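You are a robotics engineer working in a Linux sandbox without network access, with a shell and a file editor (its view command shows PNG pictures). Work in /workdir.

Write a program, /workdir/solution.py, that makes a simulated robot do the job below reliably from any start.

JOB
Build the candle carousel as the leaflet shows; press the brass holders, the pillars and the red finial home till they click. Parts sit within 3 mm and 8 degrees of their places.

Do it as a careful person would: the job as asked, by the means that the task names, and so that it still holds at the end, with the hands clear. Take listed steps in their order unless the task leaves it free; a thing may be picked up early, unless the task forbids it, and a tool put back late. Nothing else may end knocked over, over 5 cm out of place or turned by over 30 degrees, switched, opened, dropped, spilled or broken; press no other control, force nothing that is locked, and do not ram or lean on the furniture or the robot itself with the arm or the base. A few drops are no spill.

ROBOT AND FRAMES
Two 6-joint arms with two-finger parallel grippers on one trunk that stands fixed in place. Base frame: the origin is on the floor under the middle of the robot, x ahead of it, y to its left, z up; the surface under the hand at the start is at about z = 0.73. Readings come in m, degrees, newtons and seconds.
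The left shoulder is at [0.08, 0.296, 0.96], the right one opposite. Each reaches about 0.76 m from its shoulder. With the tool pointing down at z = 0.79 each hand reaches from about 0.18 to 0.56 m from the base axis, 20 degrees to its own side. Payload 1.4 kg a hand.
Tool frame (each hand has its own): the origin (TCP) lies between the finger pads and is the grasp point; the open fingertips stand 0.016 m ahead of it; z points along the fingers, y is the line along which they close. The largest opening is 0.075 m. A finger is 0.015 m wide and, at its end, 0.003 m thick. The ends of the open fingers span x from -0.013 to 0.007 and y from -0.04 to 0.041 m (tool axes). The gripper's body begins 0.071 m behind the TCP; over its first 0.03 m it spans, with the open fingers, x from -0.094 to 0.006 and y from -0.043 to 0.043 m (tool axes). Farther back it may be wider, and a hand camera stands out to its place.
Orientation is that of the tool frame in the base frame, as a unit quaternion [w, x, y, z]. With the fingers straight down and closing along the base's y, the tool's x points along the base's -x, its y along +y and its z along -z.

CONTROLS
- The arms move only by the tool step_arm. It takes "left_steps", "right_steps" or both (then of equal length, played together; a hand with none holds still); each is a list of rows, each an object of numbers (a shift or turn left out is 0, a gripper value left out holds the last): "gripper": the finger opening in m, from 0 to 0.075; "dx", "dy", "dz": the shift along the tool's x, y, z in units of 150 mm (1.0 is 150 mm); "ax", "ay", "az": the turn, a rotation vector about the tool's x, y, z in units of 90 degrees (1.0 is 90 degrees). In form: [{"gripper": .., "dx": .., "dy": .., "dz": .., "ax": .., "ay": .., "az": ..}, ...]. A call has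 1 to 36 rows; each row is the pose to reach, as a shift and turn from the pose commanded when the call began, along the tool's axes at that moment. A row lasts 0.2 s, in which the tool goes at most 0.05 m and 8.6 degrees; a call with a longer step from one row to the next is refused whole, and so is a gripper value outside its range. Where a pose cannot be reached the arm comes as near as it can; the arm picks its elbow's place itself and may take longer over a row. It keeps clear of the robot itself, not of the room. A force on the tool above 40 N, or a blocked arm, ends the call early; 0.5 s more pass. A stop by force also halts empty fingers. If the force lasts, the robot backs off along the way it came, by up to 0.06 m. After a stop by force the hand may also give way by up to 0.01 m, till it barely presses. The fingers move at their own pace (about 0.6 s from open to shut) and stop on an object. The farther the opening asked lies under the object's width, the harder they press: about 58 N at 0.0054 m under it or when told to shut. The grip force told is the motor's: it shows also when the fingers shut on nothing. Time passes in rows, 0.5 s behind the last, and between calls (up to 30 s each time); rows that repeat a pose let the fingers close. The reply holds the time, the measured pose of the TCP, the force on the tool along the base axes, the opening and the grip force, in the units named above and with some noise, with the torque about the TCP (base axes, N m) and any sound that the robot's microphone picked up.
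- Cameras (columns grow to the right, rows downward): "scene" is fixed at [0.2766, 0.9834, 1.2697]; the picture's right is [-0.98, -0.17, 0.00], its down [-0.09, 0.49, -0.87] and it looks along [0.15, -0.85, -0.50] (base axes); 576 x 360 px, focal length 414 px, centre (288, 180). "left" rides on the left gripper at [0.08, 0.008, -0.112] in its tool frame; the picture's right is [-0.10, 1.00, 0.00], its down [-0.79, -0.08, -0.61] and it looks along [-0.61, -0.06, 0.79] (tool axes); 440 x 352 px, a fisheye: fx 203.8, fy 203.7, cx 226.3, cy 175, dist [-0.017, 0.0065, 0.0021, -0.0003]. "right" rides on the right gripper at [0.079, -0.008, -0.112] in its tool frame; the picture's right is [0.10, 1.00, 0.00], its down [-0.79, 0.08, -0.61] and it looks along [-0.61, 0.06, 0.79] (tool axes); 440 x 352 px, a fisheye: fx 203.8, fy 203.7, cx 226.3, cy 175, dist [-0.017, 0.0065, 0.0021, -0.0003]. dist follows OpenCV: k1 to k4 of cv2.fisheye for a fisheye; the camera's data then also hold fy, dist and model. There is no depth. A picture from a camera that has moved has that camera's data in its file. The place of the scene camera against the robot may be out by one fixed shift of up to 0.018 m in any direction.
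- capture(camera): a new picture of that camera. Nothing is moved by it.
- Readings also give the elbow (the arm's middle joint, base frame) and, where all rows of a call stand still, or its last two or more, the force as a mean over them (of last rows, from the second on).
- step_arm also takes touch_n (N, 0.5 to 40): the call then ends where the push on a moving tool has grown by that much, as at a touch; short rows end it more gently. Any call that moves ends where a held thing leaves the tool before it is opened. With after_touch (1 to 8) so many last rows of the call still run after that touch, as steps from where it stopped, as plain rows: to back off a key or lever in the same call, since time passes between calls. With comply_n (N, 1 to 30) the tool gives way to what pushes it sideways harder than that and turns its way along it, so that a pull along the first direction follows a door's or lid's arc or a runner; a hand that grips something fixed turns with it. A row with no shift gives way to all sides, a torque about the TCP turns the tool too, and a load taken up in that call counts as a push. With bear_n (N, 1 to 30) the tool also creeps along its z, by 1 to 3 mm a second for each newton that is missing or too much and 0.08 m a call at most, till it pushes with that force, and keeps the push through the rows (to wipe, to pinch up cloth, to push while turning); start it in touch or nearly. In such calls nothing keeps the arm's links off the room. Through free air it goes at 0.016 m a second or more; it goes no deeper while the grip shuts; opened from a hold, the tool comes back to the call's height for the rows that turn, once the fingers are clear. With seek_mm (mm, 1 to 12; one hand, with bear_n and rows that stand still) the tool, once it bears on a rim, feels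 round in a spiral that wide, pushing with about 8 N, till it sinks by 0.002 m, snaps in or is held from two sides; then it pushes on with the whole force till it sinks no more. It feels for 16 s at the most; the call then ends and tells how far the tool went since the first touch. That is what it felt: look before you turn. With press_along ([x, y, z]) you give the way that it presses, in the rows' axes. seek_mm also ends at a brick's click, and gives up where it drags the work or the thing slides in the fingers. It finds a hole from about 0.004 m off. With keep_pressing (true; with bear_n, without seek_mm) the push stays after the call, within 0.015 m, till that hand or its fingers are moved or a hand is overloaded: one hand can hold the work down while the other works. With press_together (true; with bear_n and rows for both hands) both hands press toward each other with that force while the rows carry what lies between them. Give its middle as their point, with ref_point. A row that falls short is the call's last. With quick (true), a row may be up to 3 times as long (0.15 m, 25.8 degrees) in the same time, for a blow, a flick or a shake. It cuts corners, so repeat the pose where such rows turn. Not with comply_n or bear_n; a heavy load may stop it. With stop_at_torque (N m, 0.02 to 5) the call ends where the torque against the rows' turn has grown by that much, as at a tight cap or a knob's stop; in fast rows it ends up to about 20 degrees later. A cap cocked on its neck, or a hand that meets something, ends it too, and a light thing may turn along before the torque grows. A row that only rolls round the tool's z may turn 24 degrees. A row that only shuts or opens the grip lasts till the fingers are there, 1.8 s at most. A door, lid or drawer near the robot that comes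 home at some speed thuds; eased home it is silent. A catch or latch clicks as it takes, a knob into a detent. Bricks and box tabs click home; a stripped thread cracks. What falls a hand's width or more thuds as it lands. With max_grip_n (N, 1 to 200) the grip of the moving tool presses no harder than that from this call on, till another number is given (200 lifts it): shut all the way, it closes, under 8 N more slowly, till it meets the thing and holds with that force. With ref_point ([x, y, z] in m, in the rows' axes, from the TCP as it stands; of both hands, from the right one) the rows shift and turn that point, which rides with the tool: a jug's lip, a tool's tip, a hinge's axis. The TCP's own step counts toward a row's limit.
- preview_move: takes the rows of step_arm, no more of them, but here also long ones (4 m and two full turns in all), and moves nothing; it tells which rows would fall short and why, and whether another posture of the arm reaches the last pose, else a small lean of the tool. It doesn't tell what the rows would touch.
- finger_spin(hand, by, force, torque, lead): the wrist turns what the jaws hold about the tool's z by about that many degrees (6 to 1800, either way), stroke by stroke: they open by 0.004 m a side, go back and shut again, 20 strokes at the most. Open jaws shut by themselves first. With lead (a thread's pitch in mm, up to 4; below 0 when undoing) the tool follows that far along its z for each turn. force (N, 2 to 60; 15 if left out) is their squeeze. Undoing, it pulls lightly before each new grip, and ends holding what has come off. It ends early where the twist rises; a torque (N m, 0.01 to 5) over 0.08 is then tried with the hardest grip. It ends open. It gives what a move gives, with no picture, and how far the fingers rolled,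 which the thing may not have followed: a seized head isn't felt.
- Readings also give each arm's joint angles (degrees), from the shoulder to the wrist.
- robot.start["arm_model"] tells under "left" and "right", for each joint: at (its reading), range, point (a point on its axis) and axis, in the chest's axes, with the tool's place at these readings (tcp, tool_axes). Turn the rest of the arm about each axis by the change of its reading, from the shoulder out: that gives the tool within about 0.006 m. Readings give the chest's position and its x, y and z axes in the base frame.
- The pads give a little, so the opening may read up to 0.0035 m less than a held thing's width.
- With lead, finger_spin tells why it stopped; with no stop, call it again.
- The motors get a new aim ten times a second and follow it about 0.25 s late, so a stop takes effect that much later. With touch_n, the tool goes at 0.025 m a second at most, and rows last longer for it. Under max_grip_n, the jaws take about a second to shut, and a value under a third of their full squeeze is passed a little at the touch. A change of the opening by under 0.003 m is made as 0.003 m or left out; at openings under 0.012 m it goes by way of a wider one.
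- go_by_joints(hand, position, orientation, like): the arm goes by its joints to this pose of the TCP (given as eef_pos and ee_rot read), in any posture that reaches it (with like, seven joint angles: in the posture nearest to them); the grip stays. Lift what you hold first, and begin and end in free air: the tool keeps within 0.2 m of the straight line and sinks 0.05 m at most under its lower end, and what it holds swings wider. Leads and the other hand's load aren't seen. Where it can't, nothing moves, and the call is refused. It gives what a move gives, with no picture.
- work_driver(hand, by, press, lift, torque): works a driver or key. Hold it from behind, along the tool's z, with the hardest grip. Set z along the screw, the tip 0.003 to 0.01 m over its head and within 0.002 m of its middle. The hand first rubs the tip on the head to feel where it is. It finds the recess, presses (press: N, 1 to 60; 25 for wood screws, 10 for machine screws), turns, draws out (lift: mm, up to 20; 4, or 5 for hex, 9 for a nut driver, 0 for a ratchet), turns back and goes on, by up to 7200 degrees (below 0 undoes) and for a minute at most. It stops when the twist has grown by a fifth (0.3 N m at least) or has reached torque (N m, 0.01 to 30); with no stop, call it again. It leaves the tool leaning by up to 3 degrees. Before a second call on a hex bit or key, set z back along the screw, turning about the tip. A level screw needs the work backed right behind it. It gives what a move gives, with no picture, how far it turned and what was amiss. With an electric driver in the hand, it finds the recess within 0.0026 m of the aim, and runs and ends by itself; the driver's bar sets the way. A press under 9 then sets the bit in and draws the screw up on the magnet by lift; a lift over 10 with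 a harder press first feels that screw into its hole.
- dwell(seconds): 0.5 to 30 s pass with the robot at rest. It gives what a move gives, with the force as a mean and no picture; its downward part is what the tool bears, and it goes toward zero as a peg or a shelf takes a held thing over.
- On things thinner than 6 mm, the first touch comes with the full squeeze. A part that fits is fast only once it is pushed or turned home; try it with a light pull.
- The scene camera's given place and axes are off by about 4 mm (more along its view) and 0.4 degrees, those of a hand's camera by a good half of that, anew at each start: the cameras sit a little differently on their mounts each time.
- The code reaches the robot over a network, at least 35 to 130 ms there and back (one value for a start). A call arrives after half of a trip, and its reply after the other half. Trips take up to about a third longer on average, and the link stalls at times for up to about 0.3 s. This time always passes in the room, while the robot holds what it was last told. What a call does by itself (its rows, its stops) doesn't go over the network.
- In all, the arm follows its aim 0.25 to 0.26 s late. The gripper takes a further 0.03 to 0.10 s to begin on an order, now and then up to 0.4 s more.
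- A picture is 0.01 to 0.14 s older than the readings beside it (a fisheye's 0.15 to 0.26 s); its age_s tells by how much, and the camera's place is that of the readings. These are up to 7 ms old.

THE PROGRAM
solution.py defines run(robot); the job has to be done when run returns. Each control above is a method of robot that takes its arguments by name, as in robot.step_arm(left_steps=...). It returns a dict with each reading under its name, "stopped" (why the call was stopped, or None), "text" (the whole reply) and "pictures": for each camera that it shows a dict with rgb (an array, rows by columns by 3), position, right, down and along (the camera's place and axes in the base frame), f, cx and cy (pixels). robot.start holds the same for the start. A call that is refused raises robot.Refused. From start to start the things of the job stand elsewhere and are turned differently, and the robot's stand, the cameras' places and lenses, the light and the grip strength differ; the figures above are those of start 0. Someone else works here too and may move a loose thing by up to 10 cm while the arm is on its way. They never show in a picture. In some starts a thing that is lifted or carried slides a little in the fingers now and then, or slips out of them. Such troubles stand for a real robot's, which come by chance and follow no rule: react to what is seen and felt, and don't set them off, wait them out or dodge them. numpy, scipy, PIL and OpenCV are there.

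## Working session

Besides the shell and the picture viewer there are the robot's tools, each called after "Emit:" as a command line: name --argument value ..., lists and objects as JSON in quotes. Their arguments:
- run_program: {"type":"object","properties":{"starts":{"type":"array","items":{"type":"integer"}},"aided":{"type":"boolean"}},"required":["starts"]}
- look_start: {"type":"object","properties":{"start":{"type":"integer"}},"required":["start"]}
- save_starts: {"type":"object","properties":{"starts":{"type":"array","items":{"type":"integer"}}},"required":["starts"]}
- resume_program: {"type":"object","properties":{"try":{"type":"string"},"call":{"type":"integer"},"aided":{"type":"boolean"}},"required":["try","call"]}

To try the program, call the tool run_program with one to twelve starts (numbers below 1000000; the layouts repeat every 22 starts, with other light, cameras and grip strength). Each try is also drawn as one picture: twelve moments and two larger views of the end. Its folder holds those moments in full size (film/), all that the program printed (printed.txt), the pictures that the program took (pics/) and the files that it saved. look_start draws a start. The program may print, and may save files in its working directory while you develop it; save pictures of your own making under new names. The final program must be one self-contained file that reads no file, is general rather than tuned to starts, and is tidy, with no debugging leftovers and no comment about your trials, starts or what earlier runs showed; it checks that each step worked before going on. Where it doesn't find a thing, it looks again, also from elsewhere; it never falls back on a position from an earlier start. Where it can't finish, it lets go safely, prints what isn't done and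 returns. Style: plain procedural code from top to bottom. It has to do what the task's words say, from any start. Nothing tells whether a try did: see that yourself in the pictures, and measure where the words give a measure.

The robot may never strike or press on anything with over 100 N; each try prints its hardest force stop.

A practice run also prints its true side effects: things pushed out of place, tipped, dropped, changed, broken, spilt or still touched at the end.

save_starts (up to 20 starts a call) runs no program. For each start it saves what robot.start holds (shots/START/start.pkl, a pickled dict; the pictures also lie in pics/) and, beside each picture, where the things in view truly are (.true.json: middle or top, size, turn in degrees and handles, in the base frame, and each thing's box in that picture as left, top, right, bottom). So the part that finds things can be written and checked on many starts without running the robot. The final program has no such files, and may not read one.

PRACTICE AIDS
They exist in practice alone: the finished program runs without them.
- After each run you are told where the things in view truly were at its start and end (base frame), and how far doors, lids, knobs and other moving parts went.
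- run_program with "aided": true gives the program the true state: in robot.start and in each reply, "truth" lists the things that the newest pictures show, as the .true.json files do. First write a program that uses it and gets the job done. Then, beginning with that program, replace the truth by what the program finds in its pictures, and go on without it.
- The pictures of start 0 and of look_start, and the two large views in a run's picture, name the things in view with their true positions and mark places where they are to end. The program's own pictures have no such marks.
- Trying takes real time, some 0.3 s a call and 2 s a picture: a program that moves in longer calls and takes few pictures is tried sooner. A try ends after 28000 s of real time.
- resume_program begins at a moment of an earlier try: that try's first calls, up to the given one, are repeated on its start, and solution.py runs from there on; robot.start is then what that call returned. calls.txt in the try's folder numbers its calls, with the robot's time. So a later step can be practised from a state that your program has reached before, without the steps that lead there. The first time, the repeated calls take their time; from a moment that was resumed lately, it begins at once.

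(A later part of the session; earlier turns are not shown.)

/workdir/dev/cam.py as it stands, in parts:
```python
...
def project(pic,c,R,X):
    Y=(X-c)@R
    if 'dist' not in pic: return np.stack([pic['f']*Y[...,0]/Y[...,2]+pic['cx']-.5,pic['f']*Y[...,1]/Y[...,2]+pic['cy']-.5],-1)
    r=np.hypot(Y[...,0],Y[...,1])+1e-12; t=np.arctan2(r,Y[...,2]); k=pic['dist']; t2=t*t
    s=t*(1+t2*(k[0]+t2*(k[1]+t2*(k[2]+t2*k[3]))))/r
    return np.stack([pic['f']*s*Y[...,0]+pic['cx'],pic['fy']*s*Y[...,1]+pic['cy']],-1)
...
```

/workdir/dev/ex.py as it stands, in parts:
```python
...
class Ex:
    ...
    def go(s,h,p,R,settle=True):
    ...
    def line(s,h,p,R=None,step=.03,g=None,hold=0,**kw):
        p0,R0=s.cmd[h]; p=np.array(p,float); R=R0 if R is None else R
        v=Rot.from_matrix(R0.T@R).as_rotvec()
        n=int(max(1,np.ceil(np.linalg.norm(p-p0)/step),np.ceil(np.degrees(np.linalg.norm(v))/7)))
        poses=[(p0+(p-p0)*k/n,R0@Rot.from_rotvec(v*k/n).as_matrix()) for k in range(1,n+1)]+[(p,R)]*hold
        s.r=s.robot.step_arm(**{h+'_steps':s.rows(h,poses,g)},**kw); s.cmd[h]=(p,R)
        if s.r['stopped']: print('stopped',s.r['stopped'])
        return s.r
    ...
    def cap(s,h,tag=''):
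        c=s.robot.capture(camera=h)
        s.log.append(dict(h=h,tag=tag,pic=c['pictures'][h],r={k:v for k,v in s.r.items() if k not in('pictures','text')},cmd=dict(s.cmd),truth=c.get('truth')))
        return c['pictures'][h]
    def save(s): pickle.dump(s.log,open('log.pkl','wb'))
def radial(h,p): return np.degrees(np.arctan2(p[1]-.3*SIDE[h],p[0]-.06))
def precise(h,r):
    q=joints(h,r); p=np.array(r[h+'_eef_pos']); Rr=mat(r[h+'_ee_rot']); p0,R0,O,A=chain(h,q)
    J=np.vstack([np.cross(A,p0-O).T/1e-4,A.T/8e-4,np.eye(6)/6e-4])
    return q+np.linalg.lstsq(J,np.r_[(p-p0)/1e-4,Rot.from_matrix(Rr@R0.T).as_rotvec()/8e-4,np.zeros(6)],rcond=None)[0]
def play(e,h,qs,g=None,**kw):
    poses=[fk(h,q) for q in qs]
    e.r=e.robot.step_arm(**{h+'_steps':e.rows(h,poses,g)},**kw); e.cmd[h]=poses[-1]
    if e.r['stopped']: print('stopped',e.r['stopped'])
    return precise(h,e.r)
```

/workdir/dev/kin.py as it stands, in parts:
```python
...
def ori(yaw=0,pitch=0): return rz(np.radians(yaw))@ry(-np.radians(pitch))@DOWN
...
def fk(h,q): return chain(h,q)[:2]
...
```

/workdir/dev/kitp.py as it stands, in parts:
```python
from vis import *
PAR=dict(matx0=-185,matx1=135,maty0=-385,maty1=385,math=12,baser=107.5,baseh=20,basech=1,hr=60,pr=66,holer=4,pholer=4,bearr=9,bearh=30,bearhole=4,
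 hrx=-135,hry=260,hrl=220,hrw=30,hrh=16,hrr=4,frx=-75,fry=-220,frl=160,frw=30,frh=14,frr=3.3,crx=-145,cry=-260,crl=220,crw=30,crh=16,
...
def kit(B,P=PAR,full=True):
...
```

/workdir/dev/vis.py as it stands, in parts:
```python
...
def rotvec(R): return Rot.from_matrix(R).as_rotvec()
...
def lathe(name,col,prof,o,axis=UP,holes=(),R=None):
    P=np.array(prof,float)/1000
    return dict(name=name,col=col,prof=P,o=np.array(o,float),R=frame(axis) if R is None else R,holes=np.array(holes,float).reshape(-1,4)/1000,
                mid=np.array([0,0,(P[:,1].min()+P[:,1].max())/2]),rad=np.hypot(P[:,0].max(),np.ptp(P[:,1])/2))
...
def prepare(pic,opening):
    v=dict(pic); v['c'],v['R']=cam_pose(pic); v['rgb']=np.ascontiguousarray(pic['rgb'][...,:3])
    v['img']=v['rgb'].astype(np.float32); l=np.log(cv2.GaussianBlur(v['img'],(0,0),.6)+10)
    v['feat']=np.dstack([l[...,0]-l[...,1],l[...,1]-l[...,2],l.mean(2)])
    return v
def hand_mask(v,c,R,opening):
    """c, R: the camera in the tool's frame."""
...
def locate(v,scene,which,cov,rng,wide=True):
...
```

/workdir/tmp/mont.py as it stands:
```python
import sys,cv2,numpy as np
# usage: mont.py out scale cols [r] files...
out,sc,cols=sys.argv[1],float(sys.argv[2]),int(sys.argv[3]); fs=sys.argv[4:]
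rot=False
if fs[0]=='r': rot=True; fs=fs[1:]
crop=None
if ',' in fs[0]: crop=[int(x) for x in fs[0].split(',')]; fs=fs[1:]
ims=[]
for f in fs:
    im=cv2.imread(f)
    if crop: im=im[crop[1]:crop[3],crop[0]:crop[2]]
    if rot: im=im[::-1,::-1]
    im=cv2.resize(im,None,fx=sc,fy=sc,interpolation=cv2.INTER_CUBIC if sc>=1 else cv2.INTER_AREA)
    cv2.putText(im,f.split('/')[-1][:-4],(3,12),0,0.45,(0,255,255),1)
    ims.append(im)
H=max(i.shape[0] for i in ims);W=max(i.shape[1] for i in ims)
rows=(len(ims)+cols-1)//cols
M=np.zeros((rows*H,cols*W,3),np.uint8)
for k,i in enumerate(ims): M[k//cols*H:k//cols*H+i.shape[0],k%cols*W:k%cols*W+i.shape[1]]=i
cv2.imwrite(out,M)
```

Emit:
run_program --starts '[6]'

```text
start 6: the program ran to its end; ended at 247 s after 216 calls; force stops 0; side effects: none; picture: runs/007_start6/film.png
truly, at the start (base frame, m): carousel base middle [0.475, 0.07, 0.757], turned -90.0 degrees; small candle middle [0.33, -0.1, 0.774], turned -90.0 degrees; small candle middle [0.33, -0.16, 0.774], turned -90.0 degrees; small candle middle [0.33, -0.22, 0.774], turned -90.0 degrees; small candle middle [0.33, -0.28, 0.774], turned -90.0 degrees; white turntable middle [0.5, -0.26, 0.837], turned -90.0 degrees; wooden fir middle [0.277, -0.197, 0.76], turned 24.0 degrees; wooden fir middle [0.286, -0.026, 0.772], turned -75.0 degrees; wooden fir middle [0.455, -0.177, 0.772], turned -54.0 degrees; red crossbar middle [0.593, -0.17, 0.759], turned -90.0 degrees; fan wheel middle [0.561, 0.412, 0.757], turned 18.0 degrees; turned pillar middle [0.5, -0.095, 0.815], turned -90.0 degrees; turned pillar middle [0.5, -0.16, 0.815], turned -90.0 degrees; brass candle holder middle [0.294, 0.172, 0.756], turned 8.0 degrees; brass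 candle holder middle [0.3, 0.467, 0.756], turned -169.0 degrees; brass candle holder middle [0.379, 0.338, 0.756], turned -78.0 degrees
truly, at the end (base frame, m): carousel base middle [0.475, 0.07, 0.757], turned -90.0 degrees; small candle middle [0.33, -0.1, 0.774], turned -90.0 degrees; small candle middle [0.33, -0.16, 0.774], turned -90.0 degrees; small candle middle [0.33, -0.22, 0.774], turned -90.0 degrees; small candle middle [0.33, -0.28, 0.774], turned -90.0 degrees; white turntable middle [0.5, -0.26, 0.837], turned -90.0 degrees; wooden fir middle [0.277, -0.197, 0.76], turned 24.0 degrees; wooden fir middle [0.286, -0.026, 0.772], turned -75.0 degrees; wooden fir middle [0.455, -0.177, 0.772], turned -54.0 degrees; red crossbar middle [0.593, -0.17, 0.759], turned -90.0 degrees; fan wheel middle [0.561, 0.412, 0.757], turned 18.0 degrees; turned pillar middle [0.5, -0.095, 0.815], turned -90.0 degrees; turned pillar middle [0.5, -0.16, 0.815], turned -90.0 degrees; brass candle holder middle [0.294, 0.172, 0.756], turned 8.0 degrees; brass candle holder middle [0.3, 0.467, 0.756], turned -169.0 degrees; brass candle holder middle [0.379, 0.338, 0.756], turned -78.0 degrees
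3 1.6 [ 0.06  0.23 -0.01 -0.  ] others 0.07
3 2 [ 0.  0. -0. -0.] others 0.06
3 2.3 [ 0.42  0.1  -0.    0.  ] others 0.08
3 2.6 [ 0.2   0.22 -0.32  0.  ] others 0.13
3 3 [ 0.61  0.4  -0.31 -0.14] others 0.08
3 3.5 [ 0.45  0.4  -0.81 -0.58] others 0.06
3 4 [ 0.8   0.58 -0.83 -0.66] others 0.11
3 5 [ 1.41  1.58 -1.38 -1.5 ] others 0.12
4 1 [-0.01  0.01 -0.06  0.01] others 0.06
4 1.2 [ 0.05 -0.01 -0.04 -0.01] others 0.09
4 1.4 [ 0.06  0.   -0.04 -0.02] others 0.03
4 1.6 [ 0.04  0.01 -0.05 -0.  ] others 0.07
4 1.9 [ 0.04  0.12 -0.16 -0.06] others 0.06
4 2.2 [ 0.11  0.19 -0.27 -0.11] others 0.07
4 2.6 [ 0.28  0.36 -0.39 -0.3 ] others 0.11
4 3.2 [ 0.45  0.59 -0.38 -0.62] others 0.04
0 0.4 [-0.03  0.01  0.06 -0.01] others 0.10
0 0.5 [ 0.09  0.01 -0.08 -0.02] others 0.02
0 0.6 [-0.05 -0.   -0.06  0.  ] others 0.03
0 0.7 [-0.01 -0.01  0.05 -0.  ] others 0.04
0 0.8 [-0.    0.09  0.03 -0.02] others 0.06
0 1 [ 0.05  0.11  0.01 -0.06] others 0.05
0 1.3 [ 0.09  0.18 -0.12 -0.09] others 0.02
0 1.6 [ 0.41  0.35 -0.14 -0.18] others 0.04
2 1.4 [ 0.63  1.17 -0.02 -0.08] others 0.06
2 1.7 [-0.01  0.01 -0.17  0.03] others 0.07
2 2 [ 0.53  1.22 -0.18 -0.44] others 0.10
2 2.2 [ 0.12  0.15 -0.64 -0.01] others 0.07
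2 2.4 [ 0.91  0.73 -0.36 -0.3 ] others 0.04
2 2.7 [ 0.45  0.58 -0.83 -1.48] others 0.10
2 3 [ 0.9   1.27 -0.46 -0.4 ] others 0.06
2 3.5 [ 1.5   0.63 -1.   -1.02] others 0.10
1 1.6 [ 0.01  0.    0.01 -0.01] others 0.09
1 2 [ 0.01  0.   -0.01 -0.01] others 0.08
1 2.3 [-0.    0.02 -0.03  0.  ] others 0.05
1 2.6 [ 0.09  0.13 -0.    0.01] others 0.08
1 2.9 [ 0.38  0.03 -0.02  0.01] others 0.11
1 3.2 [ 0.51  0.71 -0.02 -0.07] others 0.07
1 3.5 [ 0.45  0.51 -0.16 -0.23] others 0.06
1 4 [ 0.69  0.09 -0.16 -0.22] others 0.14
5 0.8 [ 0.01  0.04 -0.01  0.  ] others 0.04
5 1 [ 0.   -0.   -0.01 -0.  ] others 0.05
5 1.3 [ 0.07  0.14 -0.07 -0.06] others 0.06
5 1.6 [ 0.32  0.29 -0.21 -0.06] others 0.04
5 2 [ 0.5   0.44 -0.26 -0.32] others 0.05
5 3 [ 1.03  0.81 -0.74 -0.59] others 0.06
[ 0.04 -0.01 -0.01 -0.03  0.05  0.01] [0.493, 0.1335, 0.7831]
[ 0.05 -0.02 -0.01 -0.03  0.04  0.01] [0.4931, 0.1336, 0.7832]
[ 0.07 -0.01 -0.03 -0.04  0.04  0.02] [0.4933, 0.1337, 0.7832]
[ 0.06 -0.04 -0.06 -0.03  0.04  0.01] [0.4936, 0.1335, 0.7836]
```

```bash
cd /workdir; cat $(ls -d runs/*/ | tail -1)printed.txt | head -30
```

```text
3 1.6 [ 0.06  0.23 -0.01 -0.  ] others 0.07
3 2 [ 0.  0. -0. -0.] others 0.06
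3 2.3 [ 0.42  0.1  -0.    0.  ] others 0.08
3 2.6 [ 0.2   0.22 -0.32  0.  ] others 0.13
3 3 [ 0.61  0.4  -0.31 -0.14] others 0.08
3 3.5 [ 0.45  0.4  -0.81 -0.58] others 0.06
3 4 [ 0.8   0.58 -0.83 -0.66] others 0.11
3 5 [ 1.41  1.58 -1.38 -1.5 ] others 0.12
4 1 [-0.01  0.01 -0.06  0.01] others 0.06
4 1.2 [ 0.05 -0.01 -0.04 -0.01] others 0.09
4 1.4 [ 0.06  0.   -0.04 -0.02] others 0.03
4 1.6 [ 0.04  0.01 -0.05 -0.  ] others 0.07
4 1.9 [ 0.04  0.12 -0.16 -0.06] others 0.06
4 2.2 [ 0.11  0.19 -0.27 -0.11] others 0.07
4 2.6 [ 0.28  0.36 -0.39 -0.3 ] others 0.11
4 3.2 [ 0.45  0.59 -0.38 -0.62] others 0.04
0 0.4 [-0.03  0.01  0.06 -0.01] others 0.10
0 0.5 [ 0.09  0.01 -0.08 -0.02] others 0.02
0 0.6 [-0.05 -0.   -0.06  0.  ] others 0.03
0 0.7 [-0.01 -0.01  0.05 -0.  ] others 0.04
0 0.8 [-0.    0.09  0.03 -0.02] others 0.06
0 1 [ 0.05  0.11  0.01 -0.06] others 0.05
0 1.3 [ 0.09  0.18 -0.12 -0.09] others 0.02
0 1.6 [ 0.41  0.35 -0.14 -0.18] others 0.04
2 1.4 [ 0.63  1.17 -0.02 -0.08] others 0.06
2 1.7 [-0.01  0.01 -0.17  0.03] others 0.07
2 2 [ 0.53  1.22 -0.18 -0.44] others 0.10
2 2.2 [ 0.12  0.15 -0.64 -0.01] others 0.07
2 2.4 [ 0.91  0.73 -0.36 -0.3 ] others 0.04
2 2.7 [ 0.45  0.58 -0.83 -1.48] others 0.10
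```

```bash
cd /workdir; python3 - <<'E'
s=open('dev/kitp.py').read()
a=s.index('PAR=dict(');b=s.index('def kit')
s=s[:a]+"""PAR=dict(matx0=-190,matx1=150,maty0=-400,maty1=400,math=12,baser=107.6,baseh=20,basez=2.6,hr=61,pr=66,holer=4.2,pholer=4.2,bearr=9.8,bearh=29.7,
 hrx=-135,hry=260,hrl=220,hrw=30,hrh=12,hrr=4.7,frx=-70,fry=-230,frl=160,frw=30,frh=12,frr=3.25,crx=-145,cry=-260,crl=220,crw=30,crh=15,
 prx=25,pry=-197.5,prl=105,prw=30,prh=14,tsw=60,tsh=20,cbx=118,cby=-240,cbz=12.5,cbh=10.3,cbw=24,cbr=3.1,cbr2=4.1,tablex=-215,tabley=420)
"""+s[b:]
open('dev/kitp.py','w').write(s)
E
cat > tmp/t5.py <<'E'
import sys,pickle,time; sys.path.insert(0,'dev')
from ex import *; from kitp import *
np.set_printoptions(precision=2,suppress=True,linewidth=170)
B=np.array([.475,.07,0]); rng=np.random.default_rng(0); S=kit(B)
for run in ['007','006']:
  L=pickle.load(open(f'runs/{run}_start6/log.pkl','rb'))
  for i,l in enumerate(L):
    h=l['h']; v=prepare(l['pic'],0); q=precise(h,l['r']); p,R=fk(h,q)
    v['mask']=hand_mask(v,(v['c']-p)@R,R.T@v['R'],l['r'][h+'_opening'])
    c0,R0=v['c'],v['R']
    e,d,w=locate(v,S,range(len(S)-1),np.diag([.007]*3+[.045]*3)**2,rng)
    pt=v['c']+v['R']@R0.T@(p-c0)
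    print(l['tag'],'fit %.2f'%v['fit'],np.degrees(q),'tcp err(tool)',(pt-p)@R*1000,np.degrees(rotvec(v['R']@R0.T))@R)
E
python3 tmp/t5.py
```

```text
b fit 0.71 [-22.03  39.68  89.81  21.22   0.53  -0.49] tcp err(tool) [-2.15  2.29  2.67] [-1.07 -0.27 -3.09]
b3 fit 0.71 [-21.79  39.68  89.81  23.41   0.48  -0.52] tcp err(tool) [-2.04  0.42  2.62] [-0.86 -0.17 -2.87]
b3 fit 0.71 [-21.91  39.7   89.8   24.99   0.5   -0.5 ] tcp err(tool) [-2.27  1.49  2.59] [-0.96 -0.2  -3.  ]
b3 fit 0.71 [-21.82  39.69  89.78  23.61   0.5   -0.5 ] tcp err(tool) [-2.53  0.52  2.76] [-0.92 -0.3  -2.9 ]
b3 fit 0.71 [-21.82  39.67  89.82  22.12   0.52  -0.47] tcp err(tool) [-2.33  0.39  2.63] [-0.99 -0.31 -2.92]
b4 fit 0.71 [-21.92  39.66  89.8   22.13   0.73  -0.49] tcp err(tool) [-2.19  1.29  2.81] [-0.92 -0.27 -2.97]
b4 fit 0.71 [-21.91  39.63  89.82  22.1    1.32  -0.5 ] tcp err(tool) [-2.14  1.02  2.96] [-0.9  -0.24 -2.98]
b4 fit 0.72 [-21.94  39.66  89.8   22.12   0.94  -0.52] tcp err(tool) [-2.15  1.71  2.79] [-1.04 -0.24 -2.99]
b4 fit 0.71 [-21.96  39.67  89.81  22.12   0.32  -0.51] tcp err(tool) [-2.27  2.08  2.64] [-1.1  -0.22 -3.02]
b0 fit 0.70 [-21.33  39.69  89.79  22.09   0.2   -0.48] tcp err(tool) [-2.27  2.93  2.48] [-1.09 -0.27 -3.15]
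b0 fit 0.70 [-20.98  39.68  89.83  22.11   0.22  -0.5 ] tcp err(tool) [-2.25  2.73  2.63] [-1.05 -0.26 -3.14]
b0 fit 0.70 [-21.13  39.68  89.81  22.1    0.22  -0.46] tcp err(tool) [-2.4   0.02  2.63] [-0.89 -0.29 -2.84]
b0 fit 0.71 [-21.3   39.68  89.8   22.1    0.2   -0.47] tcp err(tool) [-2.18 -0.26  2.65] [-0.92 -0.25 -2.83]
b2 fit 0.68 [-21.49  39.69  94.61  22.12   0.21  -0.48] tcp err(tool) [0.01 2.57 2.95] [-0.95  0.05 -3.12]
b2 fit 0.65 [-21.43  39.7   95.24  22.03   0.18  -0.51] tcp err(tool) [3.45 1.95 3.98] [-0.99  0.5  -3.04]
b2 fit 0.70 [-21.33  39.71  94.24  22.03   0.2   -0.51] tcp err(tool) [-2.8   1.35  2.49] [-0.93 -0.29 -2.96]
b2 fit 0.72 [-21.32  39.69  93.22  22.01   0.21  -0.49] tcp err(tool) [-6.75  1.44  1.69] [-0.95 -0.78 -3.01]
b1 fit 0.68 [-21.17  42.7   93.31  22.01   0.22  -0.42] tcp err(tool) [-2.24  0.23  2.75] [-0.92 -0.28 -2.89]
b1 fit 0.67 [-21.27  42.79  93.17  22.1    0.22  -0.41] tcp err(tool) [-2.63  1.11  2.49] [-0.92 -0.32 -2.97]
b1 fit 0.67 [-21.3   42.63  93.19  22.07   0.21  -0.41] tcp err(tool) [-2.57  1.53  2.63] [-0.96 -0.3  -2.98]
b1 fit 0.67 [-21.21  42.41  93.19  22.08   0.2   -0.42] tcp err(tool) [-2.45  0.73  2.48] [-0.95 -0.28 -2.91]
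b5 fit 0.67 [-21.11  42.49  93.04  22.06   0.21   1.41] tcp err(tool) [-2.53  0.52  2.62] [-0.91 -0.3  -2.86]
b5 fit 0.68 [-21.11  42.5   93.01  22.09   0.21   2.21] tcp err(tool) [-2.67  0.72  2.68] [-0.81 -0.27 -2.8 ]
b5 fit 0.68 [-21.1   42.47  93.02  22.1    0.21   1.47] tcp err(tool) [-2.51  0.49  2.73] [-0.89 -0.24 -2.94]
b5 fit 0.68 [-21.07  42.5   93.    22.1    0.2    0.89] tcp err(tool) [-2.45  0.29  2.64] [-0.89 -0.25 -2.9 ]
fing fit 0.75 [-18.8   44.27  81.46  24.9   -1.5   -1.89] tcp err(tool) [-1.67  1.92  3.47] [-0.9  -0.28 -2.98]
fing fit 0.75 [-18.8   44.26  81.48  24.83  -1.5   -1.89] tcp err(tool) [-1.63  1.97  3.54] [-0.92 -0.26 -2.99]
fing fit 0.75 [-18.8   44.22  81.52  24.82  -1.51  -1.89] tcp err(tool) [-1.67  1.86  3.59] [-0.91 -0.26 -2.99]
fing fit 0.75 [-18.81  44.18  81.58  24.8   -1.5   -1.9 ] tcp err(tool) [-1.7   1.8   3.62] [-0.91 -0.28 -2.97]
fing fit 0.74 [-18.81  44.13  81.71  24.6   -1.47  -1.9 ] tcp err(tool) [-1.44  1.74  3.37] [-0.92 -0.29 -2.98]
press fit 0.69 [-23.23  43.03  93.41  17.58  -2.11  -4.9 ] tcp err(tool) [1.18 3.41 3.69] [-0.96  0.75 -2.67]
press fit 0.71 [-23.29  42.81  93.93  15.23  -2.3   -5.29] tcp err(tool) [-2.46  2.76  3.32] [-0.88 -0.18 -3.02]
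press fit 0.69 [-23.25  42.89  94.42  13.4   -2.3   -5.3 ] tcp err(tool) [-2.91  2.58  3.01] [-0.82 -0.25 -2.99]
press fit 0.70 [-23.28  42.97  94.88  11.78  -2.3   -5.32] tcp err(tool) [-3.28  2.49  2.61] [-0.83 -0.31 -2.97]
press fit 0.69 [-23.31  43.52  95.12  10.31  -2.34  -5.32] tcp err(tool) [-3.39  2.74  2.41] [-0.85 -0.33 -2.98]
press fit 0.70 [-23.33  43.7   95.2    9.39  -2.41  -5.41] tcp err(tool) [-3.9   2.83  1.9 ] [-0.85 -0.35 -2.98]
press fit 0.69 [-23.34  44.    95.19   8.19  -2.47  -5.39] tcp err(tool) [-4.04  2.88  1.36] [-0.87 -0.44 -2.98]
press fit 0.68 [-23.32  44.48  95.2    6.01  -2.53  -5.41] tcp err(tool) [-4.13  2.81  1.02] [-0.85 -0.35 -2.93]
press fit 0.67 [-23.33  44.95  95.21   4.1   -2.6   -5.37] tcp err(tool) [-4.89  2.45  0.45] [-0.87 -0.5  -2.92]
press fit 0.66 [-23.4   45.73  95.12   1.21  -2.71  -5.41] tcp err(tool) [-5.29  2.93  0.13] [-0.91 -0.49 -2.96]
press fit 0.46 [-23.41  47.28  94.59  -3.31  -3.08  -5.4 ] tcp err(tool) [-3.4   3.26 -0.94] [-1.65 -2.15 -3.02]
press fit 0.71 [-23.28  41.97  94.5   13.01  -2.99  -5.41] tcp err(tool) [-5.2   1.81  9.36] [-0.68 -1.29 -2.89]
```

```bash
cd /workdir
cat > tmp/t6.py <<'E'
import sys,pickle,time; sys.path.insert(0,'dev')
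from kin import *; from kitp import *; from ba import *
V,_=pickle.load(open('tmp/ba6b.pkl','rb'))
B=np.array([.475,.07,0])
P=dict(h1x=294,h1y=172,h2x=379,h2y=338,h3x=300,h3y=467,hfr=15,hf0=10,hf1=12,hcr=11,hlr=11.6,hlz=26,hin=7.6,
 f1x=277,f1y=-197,f2x=286,f2y=-26,f3x=455,f3y=-177,fz0=10,fz1=16,ftr=4.5,fr1=13,fz2=23,fz3=31,fn1=8,fr2=10.5,fz4=36,fz5=43,fn2=5.5,fr3=7.5,fz6=48,fz7=60,
 tr=48,tz0=25,tz1=33,tsr=3.5,tz2=148,tur=2.2,thr=30,thh=3,tha=0,cr=7,cz1=53,cz2=61,pr=8.5,pz1=128,ppr=3,hubr=13,hubz=31,hubx=561,huby=412,hubh=2.6)
def build(P,v):
    p=type('P',(),P); S=[b for b in kit(B) if b['name'] not in('candle','pillar')]
    hp=[(0,0),(3.9,0),(3.9,p.hf0),(p.hfr,p.hf0),(p.hfr,p.hf1),(p.hcr,p.hf1),(p.hcr,p.hlz),(p.hlr,p.hlz+.5),(p.hlr,28.3),(p.hlr-.7,29),(p.hin+.7,29),(p.hin,28.3),(p.hin,p.hf1+1),(0,p.hf1+1)]
    fp=[(0,0),(2.8,0),(2.8,p.fz0),(p.ftr,p.fz0),(p.ftr,p.fz1),(p.fr1,p.fz1),(p.fr1,p.fz2),(p.fn1,p.fz3),(p.fr2,p.fz3+.01),(p.fr2,p.fz4),(p.fn2,p.fz5),(p.fr3,p.fz5+.01),(p.fr3,p.fz6),(.5,p.fz7),(0,p.fz7)]
    S+=[lathe('holder','brass',hp,[P['h%dx'%i]/1e3,P['h%dy'%i]/1e3,.742]) for i in(1,2,3)]
    S+=[lathe('fir','green',fp,[P['f%dx'%i]/1e3,P['f%dy'%i]/1e3,z]) for i,z in((1,.73),(2,.742),(3,.742))]
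    S+=[lathe('disc','white',[(0,p.tz0),(p.tr,p.tz0),(p.tr,p.tz1),(0,p.tz1)],[.5,-.26,.744],holes=[(p.thr*np.cos(a),p.thr*np.sin(a),p.tz1,p.thh) for a in np.radians(p.tha+np.array([60,180,300]))]),
        lathe('spindle','steel',[(0,0),(p.tsr,0),(p.tsr,p.tz2),(p.tur,p.tz2),(p.tur,186),(0,186)],[.5,-.26,.744])]
    S+=[lathe('candle','red',[(0,0),(p.cr,0),(p.cr,p.cz1),(1.5,p.cz2),(0,p.cz2)],[.33,y,.742]) for y in(-.1,-.16,-.22,-.28)]
    S+=[lathe('pillar','pillar',[(0,0),(3.7,0),(3.7,11),(p.pr,11),(p.pr,p.pz1),(p.ppr,p.pz1),(p.ppr,138),(0,140)],[.5,y,.745]) for y in(-.095,-.16)]
    S+=[lathe('hub','hub',[(0,10),(p.hubr,10),(p.hubr,p.hubz),(0,p.hubz)],[p.hubx/1e3,p.huby/1e3,.742],holes=[(0,0,p.hubz,p.hubh)])]
    return S
P=ba(V,build,P,list(P),[3,2,2,1.5,1.5,1.5,1,1,1,1],prior=3,verbose=False)
pickle.dump((V,P),open('tmp/ba6c.pkl','wb'))
ims=[]
for i,X,hw in [(8,(.379,.338,.757),35),(10,(.294,.172,.757),35),(27,(.286,-.026,.772),42),(17,(.455,-.177,.772),30),(17,(.5,-.26,.8),60),(18,(.5,-.26,.89),45),(16,(.33,-.22,.78),42),(17,(.5,-.13,.84),50)]:
    v=V[i]; u=project(v,v['c'],v['R'],np.array(X)); k=6; im=cv2.resize(v['rgb'][...,::-1],None,fx=k,fy=k,interpolation=cv2.INTER_CUBIC)
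    for p in project(v,v['c'],v['R'],v['last'][0]['X']): cv2.circle(im,tuple(np.round((p+.5)*k-.5).astype(int)),1,(255,255,0),-1)
    ims.append(cv2.resize(cv2.getRectSubPix(im,(2*hw*k,2*hw*k),tuple((u+.5)*k)),(420,420),interpolation=cv2.INTER_AREA)[::-1,::-1])
cv2.imwrite('tmp/a.png',np.vstack([np.hstack(ims[:4]),np.hstack(ims[4:])]))
E
python3 tmp/t6.py
```

```text
h1x=293.93(0.10), h1y=171.96(0.14), h2x=379.04(0.10), h2y=338.13(0.09), h3x=300.02(0.15), h3y=467.52(0.21), hfr=14.92(0.06), hf0=11.48(0.20), hf1=12.27(0.16), hcr=10.79(0.07), hlr=10.59(0.10), hlz=27.76(0.59), hin=7.83(0.09), f1x=276.54(0.14), f1y=-196.67(0.16), f2x=285.61(0.09), f2y=-25.74(0.19), f3x=455.06(0.16), f3y=-176.95(0.10), fz0=11.64(1.35), fz1=15.61(0.21), ftr=5.95(2.20), fr1=12.72(0.09), fz2=24.50(0.51), fz3=31.48(0.24), fn1=8.06(1.24), fr2=10.36(0.13), fz4=36.63(0.65), fz5=44.62(0.27), fn2=6.26(0.69), fr3=7.29(0.14), fz6=47.32(0.46), fz7=59.73(0.20), tr=48.27(0.08), tz0=26.60(0.15), tz1=34.05(0.10), tsr=3.65(0.06), tz2=146.21(0.43), tur=2.00(0.10), thr=31.01(0.23), thh=2.95(0.16), tha=-0.03(0.41), cr=6.80(0.04), cz1=57.75(0.24), cz2=65.53(0.23), pr=8.32(0.04), pz1=126.02(0.13), ppr=2.58(0.11), hubr=14.79(0.18), hubz=30.70(0.30), hubx=562.01(0.37), huby=412.77(0.31), hubh=2.45(0.34)
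```

View /workdir/tmp/a.png

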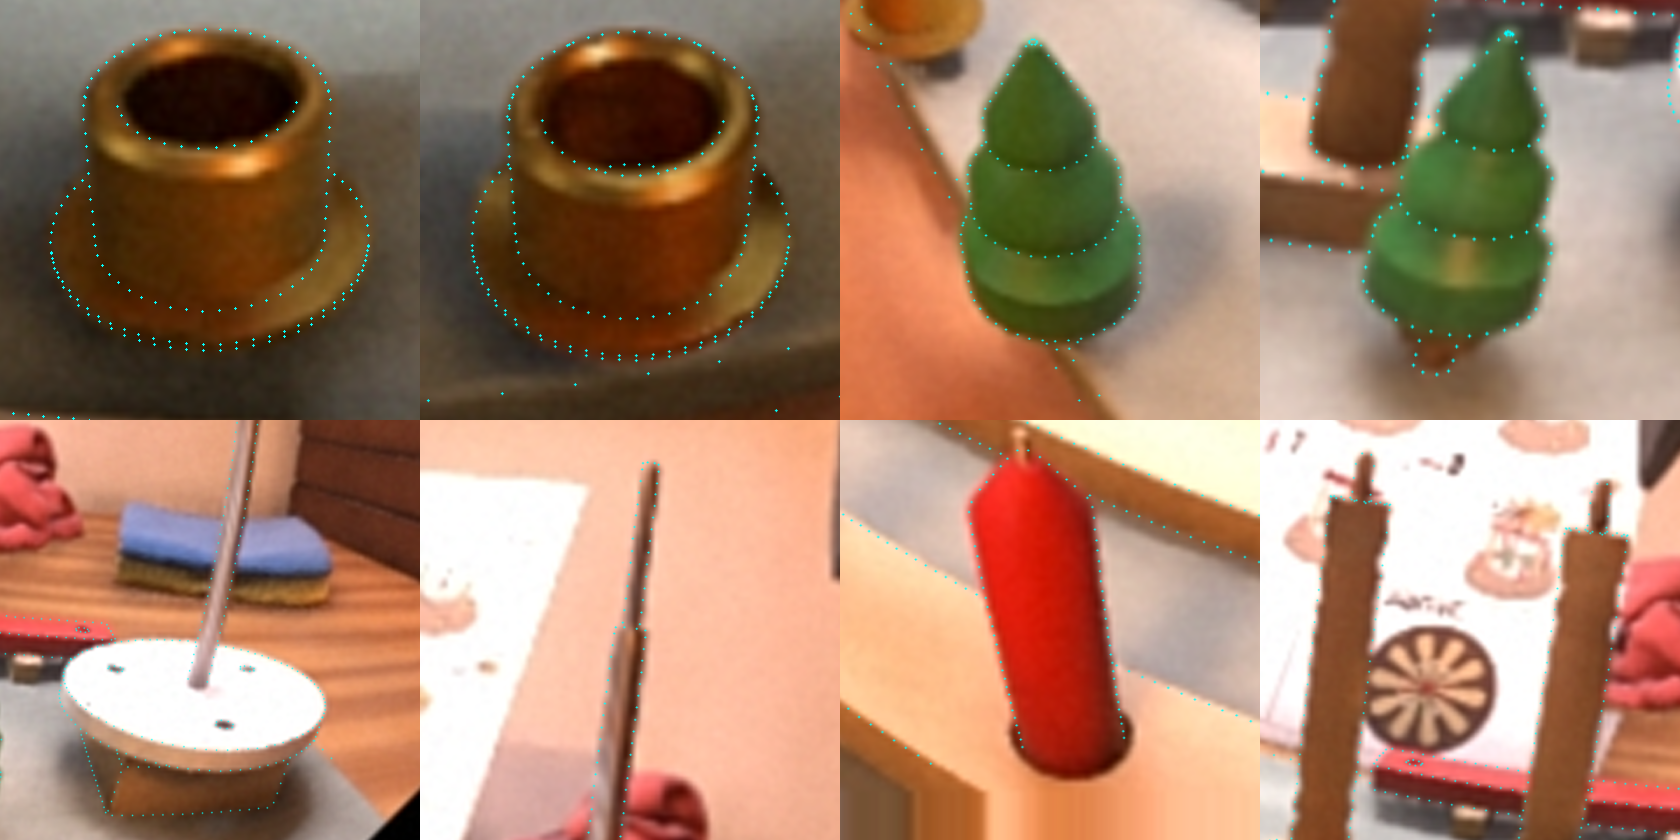

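```bash
cd /workdir
cat > solution.py <<'E'
import sys; sys.path.insert(0,'/workdir/dev')
from ex import *
np.set_printoptions(precision=2,suppress=True,linewidth=200)
def run(robot):
    e=Ex(robot); h='left'; D=np.degrees; rad=np.radians; rng=np.random.default_rng(0)
    p=np.array([.50,.13,.83]); R=ori(radial(h,p),30); e.go(h,p,R)
    q0=precise(h,e.r); q=play(e,h,[q0,q0])
    for name,A,n,lo in [('wrist',[0,0,0,3.6,2.3,0],12,.45),('all',[1.2,3.6,2.4,3.4,2.2,1.6],16,.4)]:
        A=rad(A)
        for k in range(7):
            t=q0+rad(rng.uniform(-.7,.7,6))*(A>0)
            q=play(e,h,[t]+[t+A*(-1)**i*(1-(1-lo)*i/(n-1)) for i in range(n)]+[t,t],quick=True)
            print(name,D(t-q0),'err',D(q-t),(fk(h,q)[0]-fk(h,t)[0])*1000); e.cap(h,name)
    # side views of the left gripper
    e.go(h,[.42,.12,.86],ori(0,0)); e.line(h,*e.cmd[h],g=.03,hold=2)
    e.go('right',[.36,-.1,1.0],ori(60,40)); 
    for p,y,t in [([.42,.0,.93],70,65),([.38,.0,.97],60,60),([.36,-.03,.92],65,62)]:
        if e.go('right',p,ori(y,t)): e.cap('right','side')
    e.go('right',[0.3,-0.35,1.02],ori(0,20))
    # push the base
    R=ori(0,0); e.line(h,[.44,.22,.83],R,g=0); e.line(h,[.46,.205,.768],R,step=.01); e.cap(h,'push')
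    for y in [.19,.17,.155]:
        e.line(h,[.46,y,.768],R,step=.005,hold=1); print(e.r['left_eef_pos'],e.r['left_wrist_force']); e.cap(h,'push')
    e.line(h,[.46,.21,.768]); e.line(h,[.44,.22,.86]); e.cap(h,'push')
    e.save()
E
```

```text
(no output)
```

Emit:
run_program --starts '[6]'

```text
start 6: the program ran to its end; ended at 89 s after 59 calls; force stops 0; side effects: none; picture: runs/008_start6/film.png
truly, at the start (base frame, m): carousel base middle [0.475, 0.07, 0.757], turned -90.0 degrees; small candle middle [0.33, -0.1, 0.774], turned -90.0 degrees; small candle middle [0.33, -0.16, 0.774], turned -90.0 degrees; small candle middle [0.33, -0.22, 0.774], turned -90.0 degrees; small candle middle [0.33, -0.28, 0.774], turned -90.0 degrees; white turntable middle [0.5, -0.26, 0.837], turned -90.0 degrees; wooden fir middle [0.277, -0.197, 0.76], turned 24.0 degrees; wooden fir middle [0.286, -0.026, 0.772], turned -75.0 degrees; wooden fir middle [0.455, -0.177, 0.772], turned -54.0 degrees; red crossbar middle [0.593, -0.17, 0.759], turned -90.0 degrees; fan wheel middle [0.561, 0.412, 0.757], turned 18.0 degrees; turned pillar middle [0.5, -0.095, 0.815], turned -90.0 degrees; turned pillar middle [0.5, -0.16, 0.815], turned -90.0 degrees; brass candle holder middle [0.294, 0.172, 0.756], turned 8.0 degrees; brass candle holder middle [0.3, 0.467, 0.756], turned -169.0 degrees; brass candle holder middle [0.379, 0.338, 0.756], turned -78.0 degrees
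truly, at the end (base frame, m): carousel base middle [0.475, 0.068, 0.757], turned -90.0 degrees; small candle middle [0.33, -0.1, 0.774], turned -90.0 degrees; small candle middle [0.33, -0.16, 0.774], turned -90.0 degrees; small candle middle [0.33, -0.22, 0.774], turned -90.0 degrees; small candle middle [0.33, -0.28, 0.774], turned -90.0 degrees; white turntable middle [0.5, -0.26, 0.837], turned -90.0 degrees; wooden fir middle [0.277, -0.197, 0.76], turned 24.0 degrees; wooden fir middle [0.286, -0.026, 0.772], turned -75.0 degrees; wooden fir middle [0.455, -0.177, 0.772], turned -54.0 degrees; red crossbar middle [0.593, -0.17, 0.759], turned -90.0 degrees; fan wheel middle [0.561, 0.412, 0.757], turned 18.0 degrees; turned pillar middle [0.5, -0.095, 0.815], turned -90.0 degrees; turned pillar middle [0.5, -0.16, 0.815], turned -90.0 degrees; brass candle holder middle [0.294, 0.172, 0.756], turned 8.0 degrees; brass candle holder middle [0.3, 0.467, 0.756], turned -169.0 degrees; brass candle holder middle [0.379, 0.338, 0.756], turned -78.0 degrees
wrist [ 0.    0.    0.   -0.68  0.44  0.  ] err [ 0.   -0.07  0.08  0.25 -0.12 -0.09] [-1.15  0.75 -0.23]
wrist [0.   0.   0.   0.61 0.44 0.  ] err [ 0.   -0.08  0.07  0.45 -0.03 -0.01] [-1.9   0.85 -0.4 ]
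wrist [ 0.    0.    0.   -0.45  0.51  0.  ] err [ 0.02 -0.07  0.06  0.4   0.01 -0.11] [-1.68  0.73 -0.37]
wrist [ 0.    0.    0.   -0.53  0.24  0.  ] err [ 0.04 -0.03  0.    0.13  0.15 -0.02] [-0.5   0.05  0.01]
wrist [0.   0.   0.   0.67 0.26 0.  ] err [ 0.09 -0.05  0.06 -0.    0.24 -0.02] [-0.26  0.07  0.1 ]
wrist [0.   0.   0.   0.31 0.04 0.  ] err [-0.05 -0.05  0.19  0.07  0.26 -0.01] [-1.68 -0.65 -0.7 ]
wrist [ 0.   0.   0.  -0.2  0.1  0. ] err [ 0.12 -0.    0.01  0.58  0.27  0.01] [-2.2   1.03 -0.85]
all [ 0.13 -0.23 -0.15  0.55 -0.38  0.17] err [-0.11 -0.45  0.86  0.23  0.28 -0.17] [-5.48  0.12 -1.36]
all [-0.58  0.47  0.4  -0.36  0.53 -0.62] err [ 0.12 -0.27  0.49  0.07  0.04  0.22] [-2.1   1.88 -0.57]
all [-0.23 -0.49 -0.07  0.41 -0.38 -0.63] err [-0.05  0.06  1.13  0.46  0.5   0.02] [-8.92  1.42 -7.05]
all [-0.13 -0.42 -0.57  0.11 -0.28  0.24] err [-0.16  0.13  0.84  0.15  0.38 -0.17] [-6.45 -0.29 -5.71]
all [-0.42  0.62 -0.19 -0.55  0.18  0.6 ] err [-0.09 -0.4   1.26 -0.07  0.1  -0.11] [-6.45  1.26 -3.37]
all [-0.08  0.64 -0.   -0.1   0.17  0.69] err [-0.02  0.47  1.11 -0.02  0.11 -0.2 ] [-7.59  2.24 -9.39]
all [ 0.63 -0.06  0.36 -0.    0.04  0.4 ] err [-0.34 -0.21 -0.08  0.36  0.19 -0.31] [-1.72 -3.18  1.56]
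[0.4559, 0.1927, 0.7762] [-3.4, 1.4, 0.9]
[0.4592, 0.1771, 0.7758] [-4.2, 3.3, 1.6]
[0.4591, 0.173, 0.7761] [-3.7, 4.3, 2.1]
```

```bash
cd /workdir; F=($(ls runs/008_start6/pics/*_right.png | tail -n +2)); python3 tmp/mont.py tmp/a.png 2 2 r 0,0,440,250 ${F[@]}; ls runs/008_start6/film; python3 -c "
import cv2;print(cv2.imread('runs/008_start6/film.png').shape, cv2.imread('runs/008_start6/film/'+sorted(__import__('os').listdir('runs/008_start6/film'))[0]).shape)"
```

```text
00_0s.png
01_7s.png
02_15s.png
03_30s.png
04_39s.png
05_48s.png
06_57s.png
07_63s.png
08_68s.png
09_79s.png
10_84s.png
11_89s.png
(1000, 1280, 3) (400, 640, 3)
```

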